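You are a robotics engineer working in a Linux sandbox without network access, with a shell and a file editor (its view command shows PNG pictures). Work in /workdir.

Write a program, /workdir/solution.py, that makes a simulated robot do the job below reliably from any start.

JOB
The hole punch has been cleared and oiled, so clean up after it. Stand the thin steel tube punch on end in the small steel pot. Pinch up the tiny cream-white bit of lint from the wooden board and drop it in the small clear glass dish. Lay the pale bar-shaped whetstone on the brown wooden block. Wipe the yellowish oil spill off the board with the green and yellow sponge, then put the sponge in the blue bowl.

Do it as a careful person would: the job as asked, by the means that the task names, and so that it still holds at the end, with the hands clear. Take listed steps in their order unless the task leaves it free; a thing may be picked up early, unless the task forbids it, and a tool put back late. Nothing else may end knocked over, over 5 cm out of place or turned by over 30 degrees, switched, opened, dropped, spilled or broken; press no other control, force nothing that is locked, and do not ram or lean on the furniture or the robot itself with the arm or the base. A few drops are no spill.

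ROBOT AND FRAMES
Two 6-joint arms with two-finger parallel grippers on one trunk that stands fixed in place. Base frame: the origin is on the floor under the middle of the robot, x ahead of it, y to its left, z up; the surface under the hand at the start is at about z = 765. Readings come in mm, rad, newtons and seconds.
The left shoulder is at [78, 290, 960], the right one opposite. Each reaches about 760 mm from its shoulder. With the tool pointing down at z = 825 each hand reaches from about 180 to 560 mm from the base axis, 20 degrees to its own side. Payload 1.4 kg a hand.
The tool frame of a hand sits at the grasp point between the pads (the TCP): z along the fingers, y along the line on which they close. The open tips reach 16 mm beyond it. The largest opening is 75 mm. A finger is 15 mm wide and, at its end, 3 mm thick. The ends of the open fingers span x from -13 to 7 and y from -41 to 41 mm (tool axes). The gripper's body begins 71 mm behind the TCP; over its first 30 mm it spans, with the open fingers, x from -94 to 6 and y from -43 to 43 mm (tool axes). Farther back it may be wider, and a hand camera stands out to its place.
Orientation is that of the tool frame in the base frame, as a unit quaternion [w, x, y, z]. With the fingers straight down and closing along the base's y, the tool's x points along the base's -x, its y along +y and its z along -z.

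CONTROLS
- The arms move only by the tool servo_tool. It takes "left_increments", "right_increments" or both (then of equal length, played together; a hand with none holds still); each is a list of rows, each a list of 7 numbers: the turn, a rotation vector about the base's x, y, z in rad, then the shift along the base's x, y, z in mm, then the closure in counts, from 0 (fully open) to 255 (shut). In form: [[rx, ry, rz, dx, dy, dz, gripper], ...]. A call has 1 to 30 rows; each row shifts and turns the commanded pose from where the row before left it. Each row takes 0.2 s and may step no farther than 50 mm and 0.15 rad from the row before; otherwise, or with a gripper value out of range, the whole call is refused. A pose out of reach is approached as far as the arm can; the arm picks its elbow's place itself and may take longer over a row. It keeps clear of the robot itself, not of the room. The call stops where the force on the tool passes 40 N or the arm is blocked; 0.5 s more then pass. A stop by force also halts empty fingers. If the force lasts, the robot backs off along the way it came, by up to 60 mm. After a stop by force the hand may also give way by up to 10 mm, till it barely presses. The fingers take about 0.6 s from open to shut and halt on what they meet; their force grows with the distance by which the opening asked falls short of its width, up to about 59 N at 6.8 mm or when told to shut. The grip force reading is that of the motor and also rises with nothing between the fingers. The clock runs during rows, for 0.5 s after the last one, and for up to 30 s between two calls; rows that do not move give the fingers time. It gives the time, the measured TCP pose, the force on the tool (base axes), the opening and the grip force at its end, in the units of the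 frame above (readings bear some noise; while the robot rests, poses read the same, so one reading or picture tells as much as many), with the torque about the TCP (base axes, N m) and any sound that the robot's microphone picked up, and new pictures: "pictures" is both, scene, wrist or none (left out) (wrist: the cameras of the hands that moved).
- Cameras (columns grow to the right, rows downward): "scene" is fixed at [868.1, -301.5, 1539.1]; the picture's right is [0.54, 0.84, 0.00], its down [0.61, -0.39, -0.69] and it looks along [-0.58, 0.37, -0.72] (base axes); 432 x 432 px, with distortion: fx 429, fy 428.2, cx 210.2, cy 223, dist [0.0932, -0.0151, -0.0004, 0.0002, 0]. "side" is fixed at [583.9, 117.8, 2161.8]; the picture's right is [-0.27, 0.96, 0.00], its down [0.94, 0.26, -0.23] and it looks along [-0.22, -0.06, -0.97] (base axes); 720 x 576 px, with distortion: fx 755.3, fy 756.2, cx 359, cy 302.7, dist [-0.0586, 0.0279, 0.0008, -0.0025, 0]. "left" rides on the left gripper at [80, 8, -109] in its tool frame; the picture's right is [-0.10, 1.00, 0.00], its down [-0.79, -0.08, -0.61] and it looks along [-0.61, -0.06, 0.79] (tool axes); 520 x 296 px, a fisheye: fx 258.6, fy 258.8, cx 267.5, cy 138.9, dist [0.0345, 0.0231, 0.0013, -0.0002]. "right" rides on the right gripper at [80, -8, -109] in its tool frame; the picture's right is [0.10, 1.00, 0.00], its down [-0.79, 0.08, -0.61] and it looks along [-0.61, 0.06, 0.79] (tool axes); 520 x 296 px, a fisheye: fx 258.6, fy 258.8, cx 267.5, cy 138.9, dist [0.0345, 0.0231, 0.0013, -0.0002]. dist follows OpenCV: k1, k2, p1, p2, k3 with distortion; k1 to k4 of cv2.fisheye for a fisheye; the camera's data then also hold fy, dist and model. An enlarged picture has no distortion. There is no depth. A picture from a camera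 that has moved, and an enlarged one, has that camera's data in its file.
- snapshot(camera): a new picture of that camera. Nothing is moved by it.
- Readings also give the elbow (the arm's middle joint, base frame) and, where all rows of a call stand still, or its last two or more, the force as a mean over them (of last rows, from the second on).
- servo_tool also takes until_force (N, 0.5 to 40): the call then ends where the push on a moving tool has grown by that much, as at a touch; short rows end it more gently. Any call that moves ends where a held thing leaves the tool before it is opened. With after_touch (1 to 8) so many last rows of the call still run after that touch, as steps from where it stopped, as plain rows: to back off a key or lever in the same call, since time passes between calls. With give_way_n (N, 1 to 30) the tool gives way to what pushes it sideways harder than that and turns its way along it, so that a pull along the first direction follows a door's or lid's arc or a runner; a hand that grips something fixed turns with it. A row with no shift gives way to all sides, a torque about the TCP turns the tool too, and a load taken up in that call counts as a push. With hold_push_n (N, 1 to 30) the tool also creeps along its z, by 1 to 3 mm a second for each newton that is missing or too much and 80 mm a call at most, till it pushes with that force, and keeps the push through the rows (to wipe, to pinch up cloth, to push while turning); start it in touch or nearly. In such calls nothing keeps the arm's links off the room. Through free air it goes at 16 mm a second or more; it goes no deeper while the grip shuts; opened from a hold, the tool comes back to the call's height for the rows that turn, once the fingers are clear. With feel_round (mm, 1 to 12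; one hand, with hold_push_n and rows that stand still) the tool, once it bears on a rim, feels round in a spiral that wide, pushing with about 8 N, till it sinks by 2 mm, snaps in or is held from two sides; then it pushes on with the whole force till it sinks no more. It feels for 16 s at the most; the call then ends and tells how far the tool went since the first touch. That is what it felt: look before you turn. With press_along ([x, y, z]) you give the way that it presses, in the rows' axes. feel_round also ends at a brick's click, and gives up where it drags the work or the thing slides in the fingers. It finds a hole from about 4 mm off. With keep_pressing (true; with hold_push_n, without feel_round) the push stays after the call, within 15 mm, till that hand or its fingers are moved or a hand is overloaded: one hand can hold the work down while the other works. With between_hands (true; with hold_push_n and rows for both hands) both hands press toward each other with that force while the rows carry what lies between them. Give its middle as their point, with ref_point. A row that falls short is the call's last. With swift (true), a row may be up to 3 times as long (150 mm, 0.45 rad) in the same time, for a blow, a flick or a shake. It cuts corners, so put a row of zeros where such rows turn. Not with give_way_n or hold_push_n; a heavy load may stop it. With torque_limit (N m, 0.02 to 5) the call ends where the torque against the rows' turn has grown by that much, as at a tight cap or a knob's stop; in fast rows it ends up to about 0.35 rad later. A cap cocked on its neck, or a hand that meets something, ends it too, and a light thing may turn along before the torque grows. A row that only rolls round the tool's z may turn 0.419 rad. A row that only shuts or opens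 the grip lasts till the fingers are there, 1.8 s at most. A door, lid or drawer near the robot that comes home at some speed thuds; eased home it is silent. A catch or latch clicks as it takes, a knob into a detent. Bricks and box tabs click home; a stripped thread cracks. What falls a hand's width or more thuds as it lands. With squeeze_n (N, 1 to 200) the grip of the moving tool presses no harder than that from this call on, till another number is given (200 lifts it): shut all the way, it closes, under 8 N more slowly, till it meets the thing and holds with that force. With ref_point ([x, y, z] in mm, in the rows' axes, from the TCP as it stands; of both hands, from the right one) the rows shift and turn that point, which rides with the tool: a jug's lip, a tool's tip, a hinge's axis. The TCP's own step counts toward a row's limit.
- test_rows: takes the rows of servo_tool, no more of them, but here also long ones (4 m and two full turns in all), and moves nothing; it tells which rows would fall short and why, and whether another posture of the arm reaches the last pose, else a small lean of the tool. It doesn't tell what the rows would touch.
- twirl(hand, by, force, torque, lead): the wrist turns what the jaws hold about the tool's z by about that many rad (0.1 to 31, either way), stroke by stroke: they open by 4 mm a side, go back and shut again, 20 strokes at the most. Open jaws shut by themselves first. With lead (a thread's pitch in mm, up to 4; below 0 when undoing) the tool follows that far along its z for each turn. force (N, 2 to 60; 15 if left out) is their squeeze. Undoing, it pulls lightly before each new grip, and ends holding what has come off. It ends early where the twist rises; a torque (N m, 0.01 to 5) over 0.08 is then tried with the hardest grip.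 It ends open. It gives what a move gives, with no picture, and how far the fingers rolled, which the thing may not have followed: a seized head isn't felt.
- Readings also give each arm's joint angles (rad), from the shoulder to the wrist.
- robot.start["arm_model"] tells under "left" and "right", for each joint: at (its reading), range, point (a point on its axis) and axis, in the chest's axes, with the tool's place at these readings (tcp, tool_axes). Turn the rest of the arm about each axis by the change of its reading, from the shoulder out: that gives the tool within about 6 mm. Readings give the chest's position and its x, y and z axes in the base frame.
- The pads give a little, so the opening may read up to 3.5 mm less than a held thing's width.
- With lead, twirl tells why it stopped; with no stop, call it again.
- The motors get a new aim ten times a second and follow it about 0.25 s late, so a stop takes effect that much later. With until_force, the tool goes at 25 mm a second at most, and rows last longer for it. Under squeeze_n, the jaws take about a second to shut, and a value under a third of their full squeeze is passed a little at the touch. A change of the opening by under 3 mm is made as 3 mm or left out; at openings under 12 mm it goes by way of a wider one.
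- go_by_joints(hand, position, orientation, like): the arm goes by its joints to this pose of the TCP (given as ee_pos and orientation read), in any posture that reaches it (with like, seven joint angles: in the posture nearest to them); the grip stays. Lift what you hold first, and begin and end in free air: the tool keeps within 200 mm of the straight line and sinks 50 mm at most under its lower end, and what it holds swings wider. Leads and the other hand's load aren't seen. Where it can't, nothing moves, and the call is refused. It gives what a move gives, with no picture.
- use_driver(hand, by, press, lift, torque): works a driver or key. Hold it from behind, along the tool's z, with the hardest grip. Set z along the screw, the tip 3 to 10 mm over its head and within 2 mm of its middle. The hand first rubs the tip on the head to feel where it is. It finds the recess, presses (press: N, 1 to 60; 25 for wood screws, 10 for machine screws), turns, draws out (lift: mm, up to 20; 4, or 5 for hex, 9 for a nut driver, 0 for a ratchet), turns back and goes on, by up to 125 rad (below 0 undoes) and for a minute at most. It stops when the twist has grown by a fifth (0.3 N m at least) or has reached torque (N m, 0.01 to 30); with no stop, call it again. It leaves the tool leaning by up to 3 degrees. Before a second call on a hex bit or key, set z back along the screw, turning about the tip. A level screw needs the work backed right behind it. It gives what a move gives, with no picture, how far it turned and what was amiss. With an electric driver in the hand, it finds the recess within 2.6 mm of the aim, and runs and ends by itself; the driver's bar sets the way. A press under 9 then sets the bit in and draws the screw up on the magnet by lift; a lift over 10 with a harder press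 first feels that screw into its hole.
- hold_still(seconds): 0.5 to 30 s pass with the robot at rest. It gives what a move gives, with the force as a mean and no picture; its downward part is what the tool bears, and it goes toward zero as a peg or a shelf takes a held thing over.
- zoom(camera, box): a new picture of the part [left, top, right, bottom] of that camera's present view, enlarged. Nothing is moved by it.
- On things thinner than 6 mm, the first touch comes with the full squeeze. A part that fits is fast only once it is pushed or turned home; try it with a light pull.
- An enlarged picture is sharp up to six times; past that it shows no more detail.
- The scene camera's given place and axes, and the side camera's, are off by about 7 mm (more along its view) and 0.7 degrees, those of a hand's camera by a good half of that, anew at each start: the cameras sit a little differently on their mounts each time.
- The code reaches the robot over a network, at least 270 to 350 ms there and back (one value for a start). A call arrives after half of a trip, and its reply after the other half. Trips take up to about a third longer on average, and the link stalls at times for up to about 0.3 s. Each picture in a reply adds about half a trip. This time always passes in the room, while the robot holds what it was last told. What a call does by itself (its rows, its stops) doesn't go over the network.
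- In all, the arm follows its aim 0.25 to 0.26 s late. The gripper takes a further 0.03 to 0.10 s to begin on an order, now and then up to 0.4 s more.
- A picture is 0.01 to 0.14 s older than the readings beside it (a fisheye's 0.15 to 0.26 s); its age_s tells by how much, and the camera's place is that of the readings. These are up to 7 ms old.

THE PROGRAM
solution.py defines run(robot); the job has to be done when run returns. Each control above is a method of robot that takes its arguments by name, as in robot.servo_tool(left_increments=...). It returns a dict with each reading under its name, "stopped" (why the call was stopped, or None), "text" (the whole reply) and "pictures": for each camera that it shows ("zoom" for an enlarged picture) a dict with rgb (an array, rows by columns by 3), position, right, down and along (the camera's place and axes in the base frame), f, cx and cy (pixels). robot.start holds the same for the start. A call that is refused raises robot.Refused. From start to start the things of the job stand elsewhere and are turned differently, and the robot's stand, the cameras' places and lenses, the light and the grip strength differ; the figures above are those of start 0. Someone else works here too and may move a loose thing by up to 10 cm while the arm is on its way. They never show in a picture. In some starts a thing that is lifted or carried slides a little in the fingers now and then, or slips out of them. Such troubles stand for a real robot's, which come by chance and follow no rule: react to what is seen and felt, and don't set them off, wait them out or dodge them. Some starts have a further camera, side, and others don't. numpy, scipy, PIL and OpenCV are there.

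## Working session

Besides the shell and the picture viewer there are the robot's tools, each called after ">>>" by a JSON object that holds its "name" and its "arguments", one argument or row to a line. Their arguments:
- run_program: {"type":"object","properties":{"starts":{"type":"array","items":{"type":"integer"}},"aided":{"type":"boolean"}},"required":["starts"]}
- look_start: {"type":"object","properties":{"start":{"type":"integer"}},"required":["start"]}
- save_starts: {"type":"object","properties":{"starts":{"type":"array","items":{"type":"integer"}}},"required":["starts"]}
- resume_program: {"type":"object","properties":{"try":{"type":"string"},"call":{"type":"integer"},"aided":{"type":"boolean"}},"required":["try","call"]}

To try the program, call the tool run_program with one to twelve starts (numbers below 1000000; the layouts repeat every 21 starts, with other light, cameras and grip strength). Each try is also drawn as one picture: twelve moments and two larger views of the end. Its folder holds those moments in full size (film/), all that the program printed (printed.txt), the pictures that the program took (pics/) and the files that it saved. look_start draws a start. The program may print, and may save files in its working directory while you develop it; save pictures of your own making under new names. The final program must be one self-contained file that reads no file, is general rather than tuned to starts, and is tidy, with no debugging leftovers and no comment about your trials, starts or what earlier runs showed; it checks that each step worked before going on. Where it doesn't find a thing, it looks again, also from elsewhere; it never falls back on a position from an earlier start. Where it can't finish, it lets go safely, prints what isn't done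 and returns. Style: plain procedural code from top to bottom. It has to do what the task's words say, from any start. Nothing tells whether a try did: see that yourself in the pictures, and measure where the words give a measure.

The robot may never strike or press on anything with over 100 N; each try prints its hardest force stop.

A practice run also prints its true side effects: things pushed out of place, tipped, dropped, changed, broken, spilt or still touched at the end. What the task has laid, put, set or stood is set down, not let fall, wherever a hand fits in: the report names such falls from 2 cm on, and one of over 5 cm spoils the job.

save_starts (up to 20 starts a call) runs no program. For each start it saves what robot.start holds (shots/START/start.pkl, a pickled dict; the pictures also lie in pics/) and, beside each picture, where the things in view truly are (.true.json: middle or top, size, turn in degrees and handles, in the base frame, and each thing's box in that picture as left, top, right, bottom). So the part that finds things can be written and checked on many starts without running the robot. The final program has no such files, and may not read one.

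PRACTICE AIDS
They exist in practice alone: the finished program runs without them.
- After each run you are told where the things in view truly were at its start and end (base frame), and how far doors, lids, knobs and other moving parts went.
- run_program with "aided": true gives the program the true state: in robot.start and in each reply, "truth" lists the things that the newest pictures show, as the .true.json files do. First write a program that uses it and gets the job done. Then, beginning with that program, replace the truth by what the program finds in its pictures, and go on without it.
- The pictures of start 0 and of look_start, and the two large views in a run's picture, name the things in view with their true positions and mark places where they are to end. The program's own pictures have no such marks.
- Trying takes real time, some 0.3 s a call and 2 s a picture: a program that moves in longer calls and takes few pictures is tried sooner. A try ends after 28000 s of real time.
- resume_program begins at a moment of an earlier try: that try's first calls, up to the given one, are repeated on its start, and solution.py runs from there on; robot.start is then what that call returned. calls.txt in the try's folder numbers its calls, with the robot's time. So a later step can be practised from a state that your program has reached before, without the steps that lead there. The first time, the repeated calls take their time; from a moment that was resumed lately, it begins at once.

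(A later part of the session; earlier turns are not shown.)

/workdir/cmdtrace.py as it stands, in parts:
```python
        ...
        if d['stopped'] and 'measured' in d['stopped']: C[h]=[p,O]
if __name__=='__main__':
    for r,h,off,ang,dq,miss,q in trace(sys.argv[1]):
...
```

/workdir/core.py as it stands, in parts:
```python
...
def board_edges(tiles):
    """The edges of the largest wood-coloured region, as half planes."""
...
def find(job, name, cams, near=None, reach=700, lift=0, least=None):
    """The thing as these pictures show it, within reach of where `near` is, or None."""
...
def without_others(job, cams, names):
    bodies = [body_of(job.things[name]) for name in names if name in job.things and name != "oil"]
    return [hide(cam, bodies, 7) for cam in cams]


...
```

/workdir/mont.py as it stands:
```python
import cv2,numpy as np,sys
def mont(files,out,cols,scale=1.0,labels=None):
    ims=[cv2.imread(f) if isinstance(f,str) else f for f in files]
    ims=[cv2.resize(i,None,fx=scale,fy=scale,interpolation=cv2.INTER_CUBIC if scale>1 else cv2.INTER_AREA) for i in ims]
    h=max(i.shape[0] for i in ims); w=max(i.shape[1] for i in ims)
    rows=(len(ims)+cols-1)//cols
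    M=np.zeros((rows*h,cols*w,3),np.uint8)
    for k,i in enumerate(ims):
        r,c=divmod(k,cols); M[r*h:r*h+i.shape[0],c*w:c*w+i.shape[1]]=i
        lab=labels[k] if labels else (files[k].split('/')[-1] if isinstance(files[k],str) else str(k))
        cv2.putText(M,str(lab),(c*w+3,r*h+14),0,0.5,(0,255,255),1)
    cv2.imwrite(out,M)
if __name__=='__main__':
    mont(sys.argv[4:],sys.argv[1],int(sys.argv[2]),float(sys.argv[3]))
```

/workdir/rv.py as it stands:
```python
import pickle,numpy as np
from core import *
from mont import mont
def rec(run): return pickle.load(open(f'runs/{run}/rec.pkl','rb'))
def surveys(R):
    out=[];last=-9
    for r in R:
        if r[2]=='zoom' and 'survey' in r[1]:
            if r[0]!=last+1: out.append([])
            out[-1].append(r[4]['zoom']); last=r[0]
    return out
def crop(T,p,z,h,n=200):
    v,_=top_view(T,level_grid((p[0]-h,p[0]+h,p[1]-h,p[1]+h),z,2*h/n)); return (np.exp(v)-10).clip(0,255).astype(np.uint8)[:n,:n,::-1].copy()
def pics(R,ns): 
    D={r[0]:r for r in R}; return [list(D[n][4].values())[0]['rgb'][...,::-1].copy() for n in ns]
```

```bash
cd /workdir; cat > fin2.py <<'E'
# surveys of a run without the shim, from its pics folder
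import glob,json,os
from rv import *
def load(p):
    d=json.load(open(p)); c={k:(np.array(v) if isinstance(v,list) else v) for k,v in d.items()}
    c['rgb']=cv2.imread(p[:-5]+'.png')[...,::-1].copy(); return c
def surveys2(run):
    Z=sorted(glob.glob(f'runs/{run}/pics/*_zoom.json'),key=lambda p:int(os.path.basename(p).split('_')[0]))
    K=[tuple(json.load(open(p))[k] for k in('f','cx','cy')) for p in Z]
    starts=[i for i,k in enumerate(K) if k==K[0]]; n=1
    while all(i+n<len(K) and K[i+n]==K[n] for i in starts): n+=1
    return [(os.path.basename(Z[i])[:3],Z[i:i+n]) for i in starts]
if __name__=='__main__':
    import sys
    rows=[]
    for run in sys.argv[1:]:
        S=surveys2(run); A=[load(p) for p in S[0][1]]; B=[load(p) for p in S[-1][1]]
        job=SimpleNamespace(edges=board_edges(A),things={})
        for n in ('bowl','sponge','block','pot','stone','dish','oil'):
            t=find(job,n,without_others(job,A,list(job.things)),None,700,0,0.2)
            if t: job.things[n]=t
        T=job.things
        ims=[crop(B,T['pot'].top,815,50,130),crop(B,T['dish'].top,775,45,130),crop(B,T['block'].top,800,125,130),crop(A,T['oil'].top,765,85,130),crop(B,T['oil'].top,765,85,130),crop(B,T['bowl'].top,810,90,130)]
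        cv2.putText(ims[0],run[9:],(3,125),0,0.5,(0,255,255),1); rows.append(np.hstack(ims))
    rows+=[rows[0]*0]*(len(rows)%2); h=len(rows)//2
    cv2.imwrite('v/a.png',np.hstack([np.vstack(rows[:h]),np.vstack(rows[h:])]))
E
python - <<'E'
from fin2 import *
ims=[]
for n,P in surveys2('038_start9912')[1:11]:
    im=crop([load(p) for p in P],(270,60),768,110,260); cv2.putText(im,n,(3,255),0,0.6,(0,0,255),2); ims.append(im)
cv2.imwrite('v/a.png',np.vstack([np.hstack(ims[:5]),np.hstack(ims[5:10])]))
E
grep -h -A0 "pick_up/grip" runs/035_*/log.txt runs/039_*/log.txt | awk '{w=$NF} w<13||(w>20&&w<26){printf "%s ",w}'
```

```text
5.4 -- 6.3 -- -- -- 5.5 -- 7.0 -- -- -- 5.5 -- 7.2 -- -- -- 5.6 -- 7.1 -- -- -- -- 5.5 -- 6.5 -- -- -- 4.9 -- 7.2 -- 6.4 -- -- -- -- 5.4 -- 6.6 -- -- -- 5.5 -- 7.3 -- -- -- 4.9 -- 24.9 -- 6.8 -- -- -- 5.5 -- 12.4 -- 6.4 -- -- -- 5.5 -- 24.2 -- 6.8 -- -- 
```

View /workdir/v/a.png

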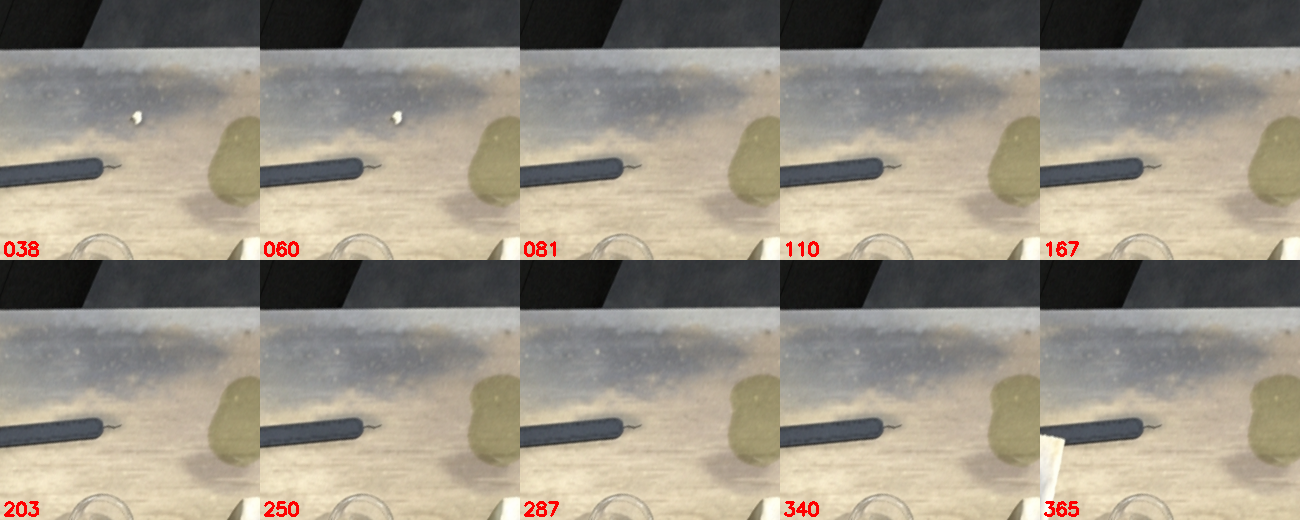

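```bash
cd /workdir; sed -n 48,72p runs/038_start9912/calls.txt | tr '\n' ';'; ls runs/038_start9912/pics | awk -F_ '$1>59&&$1<86' | grep png | tr '\n' ' '; ls runs/038_start9912 runs/038_start9912/film
```

```text
48 123.1 s zoom;49 123.6 s zoom;50 124.1 s zoom;51 124.7 s zoom;52 125.2 s zoom;53 125.7 s zoom;54 137.4 s servo_tool;55 137.7 s snapshot;56 140.7 s servo_tool;57 141.1 s snapshot;58 143.6 s servo_tool;59 145.0 s servo_tool;60 146.2 s servo_tool;61 147.3 s servo_tool;62 150.1 s servo_tool;63 151.9 s servo_tool;64 154.3 s servo_tool;65 157.2 s servo_tool;66 157.6 s zoom;67 158.2 s zoom;68 158.7 s zoom;69 159.3 s zoom;70 159.8 s zoom;71 160.4 s zoom;72 174.0 s servo_tool;060_zoom.png 061_zoom.png 062_zoom.png 063_zoom.png 064_zoom.png 065_zoom.png 068_right.png 070_right.png 081_zoom.png 082_zoom.png 083_zoom.png 084_zoom.png 085_zoom.png runs/038_start9912:
calls.txt
film
film.png
pics
printed.txt
solution.py

runs/038_start9912/film:
00_0s.png
01_57s.png
02_84s.png
03_123s.png
04_174s.png
05_229s.png
06_279s.png
07_351s.png
08_437s.png
09_550s.png
10_685s.png
11_837s.png
```

```bash
cd /workdir; cat > solution.py <<'E'
import numpy as np
def lint(r):
    return [(t['centre'],t.get('yaw'),t.get('tilt')) for t in r.get('truth') or [] if 'lint' in t['name']]
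def run(robot):
    h='left' if robot.start['left_width']<40 else 'right'
    r=robot.start; print(h,r[h+'_width'],r[h+'_ee_pos'],r[h+'_orientation'],r[h+'_contact_force'],lint(r))
    for rows,k in (([[0,0,0,0,0,0,255]]*3,dict(squeeze_n=4)),):
        r=robot.servo_tool(**{h+'_increments':rows},pictures='both',**k)
        print(r['t'],r[h+'_width'],r[h+'_grasp_force'],r[h+'_ee_pos'],r[h+'_contact_force'],lint(r),r['stopped'])
E
```

```text
(no output)
```

>>> {"name": "resume_program", "arguments": {
  "try": "038_start9912",
  "call": 61,
  "aided": true
}}

```text
start 9912: the program ran to its end; ended at 151 s after 1 calls; force stops 0; side effects: lint on the floor; sponge was laid on the spill, not wiped over it; picture: runs/040_start9912/film.png
truly, at the start (base frame, mm): fine hole punch middle [268.0, -240.0, 768.0], turned 64.0 degrees; tool pot middle [512.0, -213.0, 790.0], turned -179.0 degrees; glass dish middle [400.0, 13.0, 774.0], turned -90.0 degrees; whetstone middle [499.0, 130.0, 788.0], turned 0.0 degrees; burnishing block middle [466.0, -103.0, 776.0], turned 20.0 degrees; sponge middle [289.0, 298.0, 781.0]; water bowl middle [460.0, 305.0, 793.0], turned -153.0 degrees; looped strap middle [509.0, -283.0, 773.0], its own corners [[160.0, -205.0, 763.0], [385.0, -581.0, 791.0], [666.0, -328.0, 765.0], [667.0, -163.0, 766.0]], 96% lying open; cobbler's hammer middle [401.0, -398.0, 778.0], turned 46.0 degrees; steel rule middle [484.0, 448.0, 762.0], turned 14.0 degrees; lighter middle [620.0, 300.0, 770.0], turned -90.0 degrees; leather scrap middle [640.0, 210.0, 766.0], turned -90.0 degrees; oily skewer middle [620.0, -50.0, 766.0], turned -90.0 degrees
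truly, at the end (base frame, mm): fine hole punch middle [529.0, -209.0, 808.0], turned 10.0 degrees; tool pot middle [512.0, -213.0, 790.0], turned -179.0 degrees; glass dish middle [400.0, 13.0, 774.0], turned -90.0 degrees; whetstone middle [499.0, 130.0, 788.0], turned 0.0 degrees; burnishing block middle [466.0, -103.0, 776.0], turned 20.0 degrees; sponge middle [289.0, 298.0, 781.0]; water bowl middle [460.0, 305.0, 793.0], turned -153.0 degrees; steel rule middle [484.0, 448.0, 762.0], turned 14.0 degrees; oily skewer middle [620.0, -50.0, 766.0], turned -90.0 degrees; brown paper middle [320.0, 801.0, 769.0], its own corners [[248.0, 860.0, 774.0], [288.0, 726.0, 780.0], [378.0, 737.0, 785.0], [363.0, 885.0, 774.0]], 100% lying open; pattern strip middle [536.0, 536.0, 761.0], its own corners [[742.0, 657.0, 761.0], [320.0, 438.0, 762.0], [378.0, 442.0, 762.0], [751.0, 640.0, 761.0]], 100% lying open; short skewer middle [650.0, 50.0, 766.0], turned -90.0 degrees; leather scrap middle [640.0, 210.0, 766.0], turned -90.0 degrees; spark wheel middle [616.0, 263.0, 770.0], turned to -0.0 degrees (shut 0.0, open 360.0); looped strap middle [509.0, -283.0, 773.0], its own corners [[160.0, -205.0, 763.0], [385.0, -581.0, 791.0], [666.0, -328.0, 765.0], [667.0, -163.0, 766.0]], 96% lying open; scrap of card middle [583.0, 434.0, 760.0], its own corners [[519.0, 440.0, 760.0], [524.0, 408.0, 760.0], [648.0, 427.0, 760.0], [643.0, 460.0, 760.0]], 100% lying open
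truly, parts that move: spark wheel turns from 0 (shut) to 360 (open) degrees: -0 at the start, -0 to -0 on the way, -0 at the end
right 27.5 [256.6, 55.5, 784.9] [0.008, -0.523, 0.852, 0.024] [0.0, 0.0, 5.2] []
150.1 0.0 25.9 [257.1, 55.8, 784.9] [-1.0, -3.1, 4.7] [] None
```

```bash
cd /workdir; cat > solution.py <<'E'
import numpy as np,cv2
def lint(r):
    return [(t['centre'],t.get('yaw'),t.get('tilt'),t.get('size')) for t in r.get('truth') or [] if 'lint' in t['name']]
def run(robot):
    h='left' if robot.start['left_width']<40 else 'right'
    ims=[]
    for w in (27,16,12,8,5,2):
        r=robot.servo_tool(**{h+'_increments':[[0,0,0,0,0,0,round(255*(1-w/75))]]*2},squeeze_n=200)
        z=robot.zoom(camera=h,box=[217,95,317,195]); ims.append(cv2.resize(z['pictures']['zoom']['rgb'][...,::-1],(440,440)))
        print(w,r['t'],r[h+'_width'],r[h+'_grasp_force'],r[h+'_ee_pos'],r[h+'_contact_force'],lint(z))
    cv2.imwrite('steps.png',np.vstack([np.hstack(ims[:3]),np.hstack(ims[3:])]))
E
```

```text
(no output)
```

>>> {"name": "resume_program", "arguments": {
  "try": "038_start9912",
  "call": 61,
  "aided": true
}}

```text
start 9912: the program ran to its end; ended at 159 s after 12 calls; force stops 0; side effects: lint is still touched; sponge was laid on the spill, not wiped over it; picture: runs/041_start9912/film.png
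truly, at the start (base frame, mm): fine hole punch middle [268.0, -240.0, 768.0], turned 64.0 degrees; tool pot middle [512.0, -213.0, 790.0], turned -179.0 degrees; glass dish middle [400.0, 13.0, 774.0], turned -90.0 degrees; whetstone middle [499.0, 130.0, 788.0], turned 0.0 degrees; burnishing block middle [466.0, -103.0, 776.0], turned 20.0 degrees; sponge middle [289.0, 298.0, 781.0]; water bowl middle [460.0, 305.0, 793.0], turned -153.0 degrees; looped strap middle [509.0, -283.0, 773.0], its own corners [[160.0, -205.0, 763.0], [385.0, -581.0, 791.0], [666.0, -328.0, 765.0], [667.0, -163.0, 766.0]], 96% lying open; cobbler's hammer middle [401.0, -398.0, 778.0], turned 46.0 degrees; steel rule middle [484.0, 448.0, 762.0], turned 14.0 degrees; lighter middle [620.0, 300.0, 770.0], turned -90.0 degrees; leather scrap middle [640.0, 210.0, 766.0], turned -90.0 degrees; oily skewer middle [620.0, -50.0, 766.0], turned -90.0 degrees
truly, at the end (base frame, mm): fine hole punch middle [529.0, -209.0, 808.0], turned 10.0 degrees; tool pot middle [512.0, -213.0, 790.0], turned -179.0 degrees; bit of lint middle [257.0, 50.0, 767.0], turned 179.0 degrees; glass dish middle [400.0, 13.0, 774.0], turned -90.0 degrees; whetstone middle [499.0, 130.0, 788.0], turned 0.0 degrees; burnishing block middle [466.0, -103.0, 776.0], turned 20.0 degrees; sponge middle [289.0, 298.0, 781.0]; water bowl middle [460.0, 305.0, 793.0], turned -153.0 degrees; steel rule middle [484.0, 448.0, 762.0], turned 14.0 degrees; oily skewer middle [620.0, -50.0, 766.0], turned -90.0 degrees; brown paper middle [320.0, 801.0, 769.0], its own corners [[248.0, 860.0, 774.0], [288.0, 726.0, 780.0], [378.0, 737.0, 785.0], [363.0, 885.0, 774.0]], 100% lying open; pattern strip middle [536.0,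 536.0, 761.0], its own corners [[742.0, 657.0, 761.0], [320.0, 438.0, 762.0], [378.0, 442.0, 762.0], [751.0, 640.0, 761.0]], 100% lying open; short skewer middle [650.0, 50.0, 766.0], turned -90.0 degrees; leather scrap middle [640.0, 210.0, 766.0], turned -90.0 degrees; spark wheel middle [616.0, 263.0, 770.0], turned to -0.0 degrees (shut 0.0, open 360.0); looped strap middle [509.0, -283.0, 773.0], its own corners [[160.0, -205.0, 763.0], [385.0, -581.0, 791.0], [666.0, -328.0, 765.0], [667.0, -163.0, 766.0]], 96% lying open
truly, parts that move: spark wheel turns from 0 (shut) to 360 (open) degrees: -0 at the start, -0 to -0 on the way, -0 at the end
27 148.5 27.5 0.0 [256.7, 55.5, 785.0] [0.6, 0.0, 5.0] [([260.0, 50.0, 767.0], -90.0, 6, [8.0, 9.0, 4.0])]
16 150.3 15.8 1.3 [256.5, 55.6, 784.9] [-3.1, -2.9, 4.2] [([260.0, 50.0, 767.0], -90.0, 6, [8.0, 9.0, 4.0])]
12 152.1 11.8 0.9 [256.5, 55.8, 784.9] [-1.5, -3.9, 4.7] [([259.0, 51.0, 767.0], -90.0, 6, [8.0, 9.0, 4.0])]
8 154.0 7.8 1.2 [256.7, 55.8, 784.9] [-2.7, -3.7, 4.5] [([257.0, 50.0, 767.0], 179.0, 154, [8.0, 9.0, 4.0])]
5 155.8 6.8 9.6 [256.7, 55.9, 784.9] [-2.3, -3.3, 4.8] [([257.0, 50.0, 767.0], 179.0, 154, [8.0, 9.0, 4.0])]
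2 157.8 6.0 36.4 [256.8, 55.9, 784.9] [-2.1, -3.1, 5.4] [([257.0, 50.0, 767.0], 179.0, 154, [8.0, 9.0, 4.0])]
```

View /workdir/runs/041_start9912/steps.png

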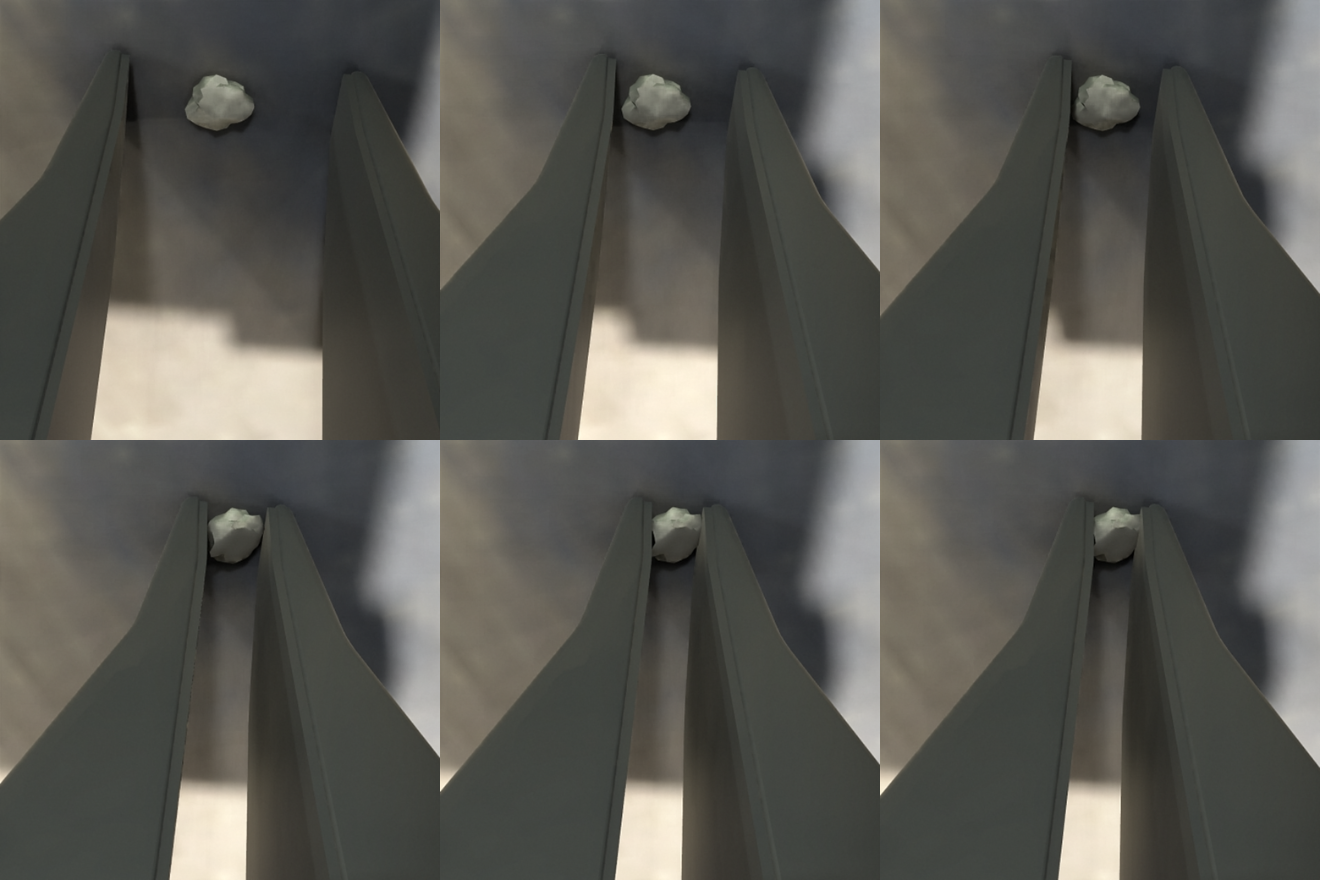

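```bash
cd /workdir; ls; wc -l core.py; sed -n 1,330p core.py
```

```text
b1.txt
cam.py
cmdtrace.py
core.py
core015.py
core016.py
core021.py
core_v1.py
core_v2.py
core_v3.py
core_v4.py
core_v5.py
core_v6.py
d1.py
d10.py
d11.py
d12.py
d13.py
d14.py
d15.py
d16.py
d17.py
d18.py
d19.py
d2.py
d20.py
d21.py
d22.py
d23.py
d24.py
d25.py
d26.py
d27.py
d28.py
d29.py
d3.py
d30.py
d31.py
d32.py
d33.py
d34.py
d35.py
d4.py
d40.py
d42.py
d43.py
d44.py
d45.py
d46.pkl
d46.py
d5.py
d50.py
d51.py
d52.py
d53.py
d54.py
d55.py
d56.py
d57.py
d6.py
d7.py
d8.py
d9.py
data.py
devlib.py
ds
e1.py
e2.py
e3.py
fin.py
fin2.py
jq.py
kin.py
lg.sh
mk41.py
mkprobe.py
mont.py
o1.txt
o2.txt
obs.pkl
pick.py
pics
r1.py
r2.py
r3.py
r4.py
r5.py
r6.py
ref.npy
ref.py
reg.py
replay.py
runs
rv.py
see.py
sets.py
shim.py
shim2.py
shots
sm.sh
solution.py
start0
tab.py
v
1094 core.py
"""Clean up after the hole punch.

The scene camera maps the board and finds the things on it. Before each grasp and each release the
hand's camera is matched to that map, which tells where the hand truly is. Lengths are in mm,
headings and pitches in degrees, joint angles in rad.
"""
import itertools
from types import SimpleNamespace

import cv2
import numpy as np
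from scipy.optimize import least_squares
from scipy.spatial import ConvexHull
from scipy.spatial.transform import Rotation

BOARD = 765.0
WORK_AREA = (170, 770, -470, 540)
UP = np.array([0.0, 0.0, 1.0])

# Height, length and width of each thing, whether it is round, and the least score that counts as seen.
# The things are looked for in this order, the plainest first.
SHAPES = {
    "bowl": (56, 140, 140, True, 0.45),
    "sponge": (32, 88, 58, False, 0.40),
    "block": (22, 118, 68, False, 0.42),
    "pot": (50, 48, 48, True, 0.52),
    "stone": (45, 197, 38, False, 0.42),
    "dish": (17, 53, 53, True, 0.31),
    "oil": (0, 62, 62, True, 0.35),
    "punch": (3, 78, 7, False, 0.40),
    "lint": (3, 8, 8, True, 0.40),
}

# The things that the hand's camera places better than the map does, and the least score for that.
SEEN_CLOSE = {"punch": 0.22, "lint": 0.24, "sponge": 0.5}

# How each thing is taken and put down, in the job's order.
# pad: the place along the fingers that grips it, at `level` over the board and `shifts` from its middle;
# pitches: the leans of the hand, the best first; widths: the openings that mean it is held;
# squeeze: the grip in N, gentle for the lint, which a hard pinch can flick away;
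# rest: the height over the board at which it is let go; it comes from `rise` above and `slant` short of there,
# after a look at the goal from `aside` back along its way.
HANDLING = {
    "punch": SimpleNamespace(goal="pot", pad=12, level=4, shifts=(17,), pitches=(-28, -22, -15, -8, 0),
                             opening=30, squeeze=200, widths=(2, 10), weight=0,
                             rest=21, rise=72, slant=10, aside=75, release=18),
    "lint": SimpleNamespace(goal="dish", pad=13, level=3, shifts=(0,), pitches=(0, 10, 20, 30, 40),
                            opening=27, squeeze=4, widths=(1, 12), weight=0,
                            rest=16, rise=20, slant=0, aside=0, release=24),
    "stone": SimpleNamespace(goal="block", pad=0, level=32, shifts=(0, -8), pitches=range(15, 56, 5),
                             opening=50, squeeze=200, widths=(25, 48), weight=6.5,
                             rest=22, rise=28, slant=0, aside=75, release=50),
    "sponge": SimpleNamespace(goal="bowl", pad=0, level=27, shifts=(0,), pitches=(10, 0, 20, 30, 40),
                              opening=75, squeeze=12, widths=(15, 66), weight=0,
                              rest=24, rise=52, slant=0, aside=0, release=75),
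}

JOINTS = [0, 1, 3, 4, 5, 6]
STIFFNESS = np.array([80, 80, 80, 10, 10, 10]) * 1000.0
ERROR_SPREAD = np.array([0.015, 0.015, 0.015, 0.04, 0.04, 0.05, 10, 10, 4])
PLAY = np.array([0, 0.016, 0.009, 0.008, 0, 0])
PLAY_PER_NEWTON = np.array([0, 0.002, 0.0015, 0.005, 0, 0])
LEAST_ELBOW = 0.62


class Setback(Exception):
    """A step went wrong and has to be begun again."""


# ---------------------------------------------------------------- geometry

def unit(yaw):
    a = np.radians(yaw)
    return np.array([np.cos(a), np.sin(a), 0.0])


def facing(heading, pitch):
    """The tool's axes with the fingers down and leaning by `pitch` toward `heading`."""
    return Rotation.from_euler("ZY", [heading, -pitch], degrees=True).as_matrix() @ np.diag([-1.0, 1, -1])


def turned(rotvec):
    return Rotation.from_rotvec(rotvec).as_matrix()


def turn_between(start, end):
    return Rotation.from_matrix(end @ np.swapaxes(start, -1, -2)).as_rotvec()


def step_between(start, end):
    return np.r_[turn_between(start[1], end[1]), end[0] - start[0]]


def outside(name, yaw, x, y):
    """How far the offsets x, y from a thing's middle lie outside its outline."""
    _, length, width, is_round, _ = SHAPES[name]
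    if is_round:
        return np.hypot(x, y) - width / 2
    c, s, _ = unit(yaw)
    return np.maximum(abs(c * x + s * y) - length / 2, abs(c * y - s * x) - width / 2)


def body_of(thing):
    """Points round the top and the foot of a thing."""
    height, length, width, is_round, _ = SHAPES[thing.name]
    if is_round:
        rim = [unit(a) * width / 2 for a in range(0, 360, 20)]
    else:
        rim = [unit(thing.yaw) * u * length + unit(thing.yaw + 90) * v * width
               for u in np.linspace(-0.5, 0.5, 11) for v in (-0.5, 0, 0.5)]
    return np.vstack([thing.top + rim, thing.top + rim - height * UP])


def moved_to(thing, place):
    return SimpleNamespace(name=thing.name, top=np.r_[place[:2], thing.top[2]], yaw=thing.yaw, score=thing.score)


def hand_parts(opening):
    """Points on the two fingers, the gripper's body and its camera, in the tool frame."""
    profile = ((16, -4, 3), (0, -13, 6), (-15, -30, 10), (-30, -48, 15), (-43, -65, 20), (-55, -80, 24), (-71, -94, 24))
    fingers = [[(x, side * (opening / 2 + y), z) for z, back, thick in profile
                for x in np.linspace(back, 6, 4) for y in (0, thick)] for side in (-1, 1)]
    body = list(itertools.product(np.linspace(-94, 6, 5), np.linspace(-55, 55, 5), (-71, -100, -130)))
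    camera = list(itertools.product((35, 65, 96), (-24, 0, 24), (-92, -126)))
    return [np.array(part, float) for part in (*fingers, body, camera)]


def clearance(job, points, places, axes, skip):
    """For each pose, the least distance from the tool's points to the things that are not skipped."""
    world = places[:, None] + points @ np.swapaxes(axes, 1, 2)
    gaps = [np.maximum(outside(t.name, t.yaw, world[..., 0] - t.top[0], world[..., 1] - t.top[1]),
                       world[..., 2] - t.top[2]).min(1)
            for name, t in job.things.items() if name not in (*skip, "oil", "lint")]
    return np.min(gaps + [np.full(len(places), 100.0)], 0)


# ---------------------------------------------------------------- pictures

def project(cam, points):
    d = (np.asarray(points, float) - cam["position"]) @ np.array([cam["right"], cam["down"], cam["along"]]).T
    depth = np.maximum(d[..., 2], 1e-3)
    x, y = d[..., 0] / depth, d[..., 1] / depth
    k, scale = cam.get("dist"), 1
    if k is not None and cam["model"] == "fisheye":
        r = np.hypot(x, y) + 1e-9
        scale = np.arctan(r) * np.polyval([k[3], k[2], k[1], k[0], 1], np.arctan(r) ** 2) / r
    elif k is not None:
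        scale = np.polyval([k[4], k[1], k[0], 1], np.minimum(x * x + y * y, 1.5))
    return np.stack([cam["cx"] + cam["f"] * x * scale, cam["cy"] + cam.get("fy", cam["f"]) * y * scale], -1)


def carried(cam, axes, place):
    """The camera turned by `axes` about the origin and then shifted to `place`."""
    return dict(cam, position=axes @ cam["position"] + place, **{k: axes @ cam[k] for k in ("right", "down", "along")})


def hide(cam, bodies, margin):
    """The camera with these convex bodies, grown by the margin, left out of its view."""
    clear = cam.get("clear", np.ones(cam["rgb"].shape[:2], np.uint8)).copy()
    grow = margin * np.vstack([np.eye(3), -np.eye(3)])
    for body in bodies:
        points = (body[:, None] + grow).reshape(-1, 3)
        points = points[(points - cam["position"]) @ cam["along"] > 5]
        if len(points):
            cv2.fillConvexPoly(clear, cv2.convexHull(project(cam, points).clip(-9999, 9999).astype(np.int32)), 0)
    return dict(cam, clear=clear)


def around(place, half):
    return (max(place[0] - half, WORK_AREA[0] - 40), min(place[0] + half, WORK_AREA[1] + 40),
            max(place[1] - half, WORK_AREA[2] - 40), min(place[1] + half, WORK_AREA[3] + 40))


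def level_grid(area, z, step):
    x, y = np.meshgrid(np.arange(area[0], area[1], step), np.arange(area[2], area[3], step), indexing="ij")
    return np.stack([x, y, np.full(x.shape, float(z))], -1)


def blur(image, sigma):
    return cv2.GaussianBlur(image, (0, 0), sigma)


def top_view(cams, grid):
    """The pictures laid onto a level grid: the logarithms of the colours, and where the grid is seen."""
    total = np.zeros(grid.shape, np.float32)
    weight = np.zeros(grid.shape[:2], np.float32)
    step = grid[1, 0, 0] - grid[0, 0, 0]
    for cam in cams:
        uv = project(cam, grid).astype(np.float32).clip(-9, 9999)
        distance = np.linalg.norm(grid - cam["position"], axis=-1)
        seen = cv2.remap(hide(cam, [], 0)["clear"], uv, None, cv2.INTER_NEAREST)
        seen *= distance < 3.5 * (cam["position"][2] - grid[0, 0, 2])
        if seen.any():
            w = cv2.distanceTransform(seen, cv2.DIST_L2, 3).clip(0, 20)
            smooth = blur(cam["rgb"].astype(np.float32), 0.4 * step * cam["f"] / np.median(distance[seen > 0]))
            total += w[..., None] * cv2.remap(smooth, uv, None, cv2.INTER_LINEAR, borderMode=cv2.BORDER_REPLICATE)
            weight += w
    return np.log(total / (weight[..., None] + 1e-6) + 10), weight > 0


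def against_board(view, seen, board, size):
    """The view less the running median of the board's colours over `size` pixels."""
    board = board & seen if (board & seen).any() else seen
    filled = np.where(board[..., None], view, np.median(view[board], 0))
    median = cv2.medianBlur((filled * 45).round().astype(np.uint8), min(int(size) | 1, 151))
    return ((view - median / 45) * seen[..., None]).astype(np.float32)


def tint(name, view):
    """How much each spot has the colour of the thing: about 1 on it and 0 on the board."""
    r, g, b = view[..., 0], view[..., 1], view[..., 2]
    green, yellow = np.minimum(g - r, g - b + 0.3) / 0.4, (np.minimum(r, g) - b - 0.35) / 0.4
    return {"bowl": (b - r) / 0.6, "sponge": np.maximum(green, yellow.clip(None, 0.6)), "block": (r - g) / 0.15,
            "pot": -g / 0.9, "stone": (b - 0.6 * r) / 0.2, "dish": g, "oil": (2 * g - r - b) / 0.15,
            "punch": (b - r) / 0.15, "lint": np.minimum(r, b) / 0.4}[name]


def edge_field(view, seen, faint):
    """Edges as complex numbers: twice the gradient's angle, and of length 1 where they are not faint."""
    g = (cv2.Sobel(view, cv2.CV_32F, 0, 1) + 1j * cv2.Sobel(view, cv2.CV_32F, 1, 0)) / 8
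    return (g * g).mean(2) / ((abs(g) ** 2).mean(2) + faint ** 2) * cv2.erode(seen.astype(np.uint8), np.ones((3, 3)))


def mean_under(image, kernel):
    """At every place, the image's mean under the kernel; for complex ones, the part that agrees."""
    kernel = kernel / abs(kernel).sum()
    parts = [(image.real, kernel.real)] + [(image.imag, kernel.imag)] * np.iscomplexobj(image)
    return sum(cv2.filter2D(i.astype(np.float32), -1, k.astype(np.float32), borderType=cv2.BORDER_CONSTANT)
               for i, k in parts)


def board_edges(tiles):
    """The edges of the largest wood-coloured region, as half planes."""
    grid = level_grid(WORK_AREA, BOARD, 4)
    view, seen = top_view(tiles, grid)
    view = view - np.median(view[seen], 0)
    wood = seen & (abs(view[..., 0] - view[..., 2]) < 0.15) & (view[..., 1] > -0.6)
    wood = cv2.morphologyEx(wood.astype(np.uint8), cv2.MORPH_OPEN, np.ones((7, 7)))
    _, labels, stats, _ = cv2.connectedComponentsWithStats(cv2.dilate(wood, np.ones((9, 9))))
    return ConvexHull(grid[(labels == 1 + stats[1:, 4].argmax()) & (wood > 0)][:, :2]).equations


def off_board(job, points):
    return (points[..., :2] @ job.edges[:, :2].T + job.edges[:, 2]).max(-1)


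def best_match(job, name, cams, centre, reach, step, yaws, lift):
    """The place and turn within reach of the centre at which the thing's outline and colour fit best."""
    height, length, width, is_round, _ = SHAPES[name]
    grid = level_grid(around(centre, reach + length / 2 + width / 4 + height + 35), BOARD + lift + height, step)
    view, seen = top_view(cams, grid)
    best = SimpleNamespace(name=name, top=centre, yaw=0, score=0.0)
    if not seen.any():
        return best
    edges = edge_field(view, seen, 0.02 if name == "dish" else 0.035)
    board = off_board(job, grid) < 8
    view = against_board(view, seen, board, (30 + 3 * width + 1.5 * length) / step)
    colour = tint(name, view).clip(-0.15, 1.3)
    clutter = np.where(seen, abs(view @ [[0, 3, 0], [0.7, -3, -1.5], [0, 0, 1.5]]).max(2).clip(0, 0.6), 0.12)
    allowed = board & (np.linalg.norm((grid - centre)[..., :2], axis=-1) <= reach)
    eye = cams[0]["position"]
    foot = (eye - centre)[:2] * height / (eye[2] - BOARD - lift)
    band = 4 + width / 8
    n = int((np.hypot(length, width) / 2 + np.linalg.norm(foot) + max(3 * band, 24)) / step) + 2
    x, y = np.mgrid[-n:n + 1, -n:n + 1] * step
    for yaw in [0] if is_round else yaws:
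        c, s, _ = unit(yaw)
        along, across = c * x + s * y, c * y - s * x
        top = outside(name, yaw, x, y)
        taper = 20 if name == "bowl" else 0
        body = np.min([outside(name, yaw, x - t * foot[0], y - t * foot[1]) + t * taper
                       for t in np.linspace(0, 1, 9)], 0)
        normal = np.gradient(top, step, axis=0) + 1j * np.gradient(top, step, axis=1)
        rim = normal ** 2 * np.exp(-(top / max(0.8 * step, 0.02 * width + 0.8)) ** 2 / 2)
        outline = mean_under(edges, rim)
        if name == "stone":
            halves = [mean_under(edges, rim * (side * across > 0)) for side in (-1, 1)]
            outline = np.minimum(outline, 1.8 * np.minimum(*halves))
        if name == "dish":
            spoke = x - 0.55 * foot[0] + 1j * (y - 0.55 * foot[1])
            star = np.exp(8j * np.angle(spoke)) * (abs(spoke) > 4) * (abs(spoke) < 16)
            fine = colour - blur(colour, 2 / step)
            contrast = 1.3 * np.hypot(mean_under(fine, star.real), mean_under(fine, star.imag))
            contrast /= mean_under(abs(fine), abs(star)) + 0.02
        else:
            ring = (body > band / 3) & (body < 4 * band / 3)
            sector = (across > 0) + 2 * (along > 0) * is_round
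            beside = np.array([mean_under(colour, ring * (sector == k) * 1.0) for k in np.unique(sector)])
            contrast = mean_under(colour, (top < 0) * 1.0) - (beside.mean(0) if name == "pot" else beside.max(0))
        score = contrast if name == "oil" else np.sqrt(outline.clip(0) * contrast.clip(0))
        if name == "stone":
            streak = (abs(along) < 50) * (abs(across) < 14) * np.where(abs(across) < 4.5, -2.1, 1)
            score *= 0.7 + 0.3 * (mean_under(view[..., 1], streak) / 0.06).clip(0, 1)
        if name == "punch":
            lengthwise = (edges * np.exp(-2j * np.radians(yaw + 90))).real + 0.5 * ~seen
            ends = [(abs(along - end) < 9) * (abs(across) < 7) * 1.0 for end in (-54, 54)]
            sides = [(abs(along) < 35) * (abs(across - side) < 3) * 1.0 for side in (-16, -10, 10, 16)]
            score -= (np.max([mean_under(lengthwise, end) for end in ends], 0) - 0.15).clip(0)
            score -= 1.5 * (np.max([mean_under(clutter, side) for side in sides], 0) - 0.13).clip(0)
            score -= 0.3 * (mean_under(tint(name, view), (top < 0) * 1.0) - 1.3).clip(0)
        if name in ("dish", "lint"):
            score -= 2 * (mean_under(clutter, (body > 0.7 * band) * (body < 3 * band) * 1.0) - 0.1).clip(0)
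        at = np.unravel_index((score * allowed).argmax(), score.shape)
        if allowed[at] and score[at] > best.score:
            best = SimpleNamespace(name=name, top=grid[at], yaw=yaw, score=float(score[at]))
    return best


def find(job, name, cams, near=None, reach=700, lift=0, least=None):
    """The thing as these pictures show it, within reach of where `near` is, or None."""
    centre, yaw = (near.top, near.yaw) if near else (np.r_[np.reshape(WORK_AREA, (2, 2)).mean(1), BOARD], 0)
    step = 1.25 if name in ("dish", "punch", "lint") else 2 if name in ("pot", "oil") else 4
    rough = best_match(job, name, cams, centre, reach, step, yaw + np.arange(-90, 90, 6), lift)
    thing = best_match(job, name, cams, rough.top, 12, min(step, 2), rough.yaw + np.arange(-6, 7, 1.5), lift)
    return thing if max(rough.score, thing.score) >= (least or SHAPES[name][4]) else None


def grain(cams, grid):
    """The fine texture of the top view, and where it is seen."""
    view, seen = top_view(cams, grid)
    w = seen.astype(np.float32)
    fine, coarse = (blur(view.mean(2) * w, s) / (blur(w, s) + 1e-4) for s in (0.7, 5))
    return np.tanh((fine - coarse) * w / 0.08), seen


def matching_spots(cam, tiles, grid, half, search, stride):
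    """Spots of the board as the camera places them, and where the same spots lie on the map."""
    mine, seen = grain([cam], grid)
    mapped, known = grain(tiles, grid)
    mapped = cv2.copyMakeBorder(mapped, search, search, search, search, cv2.BORDER_CONSTANT)
```

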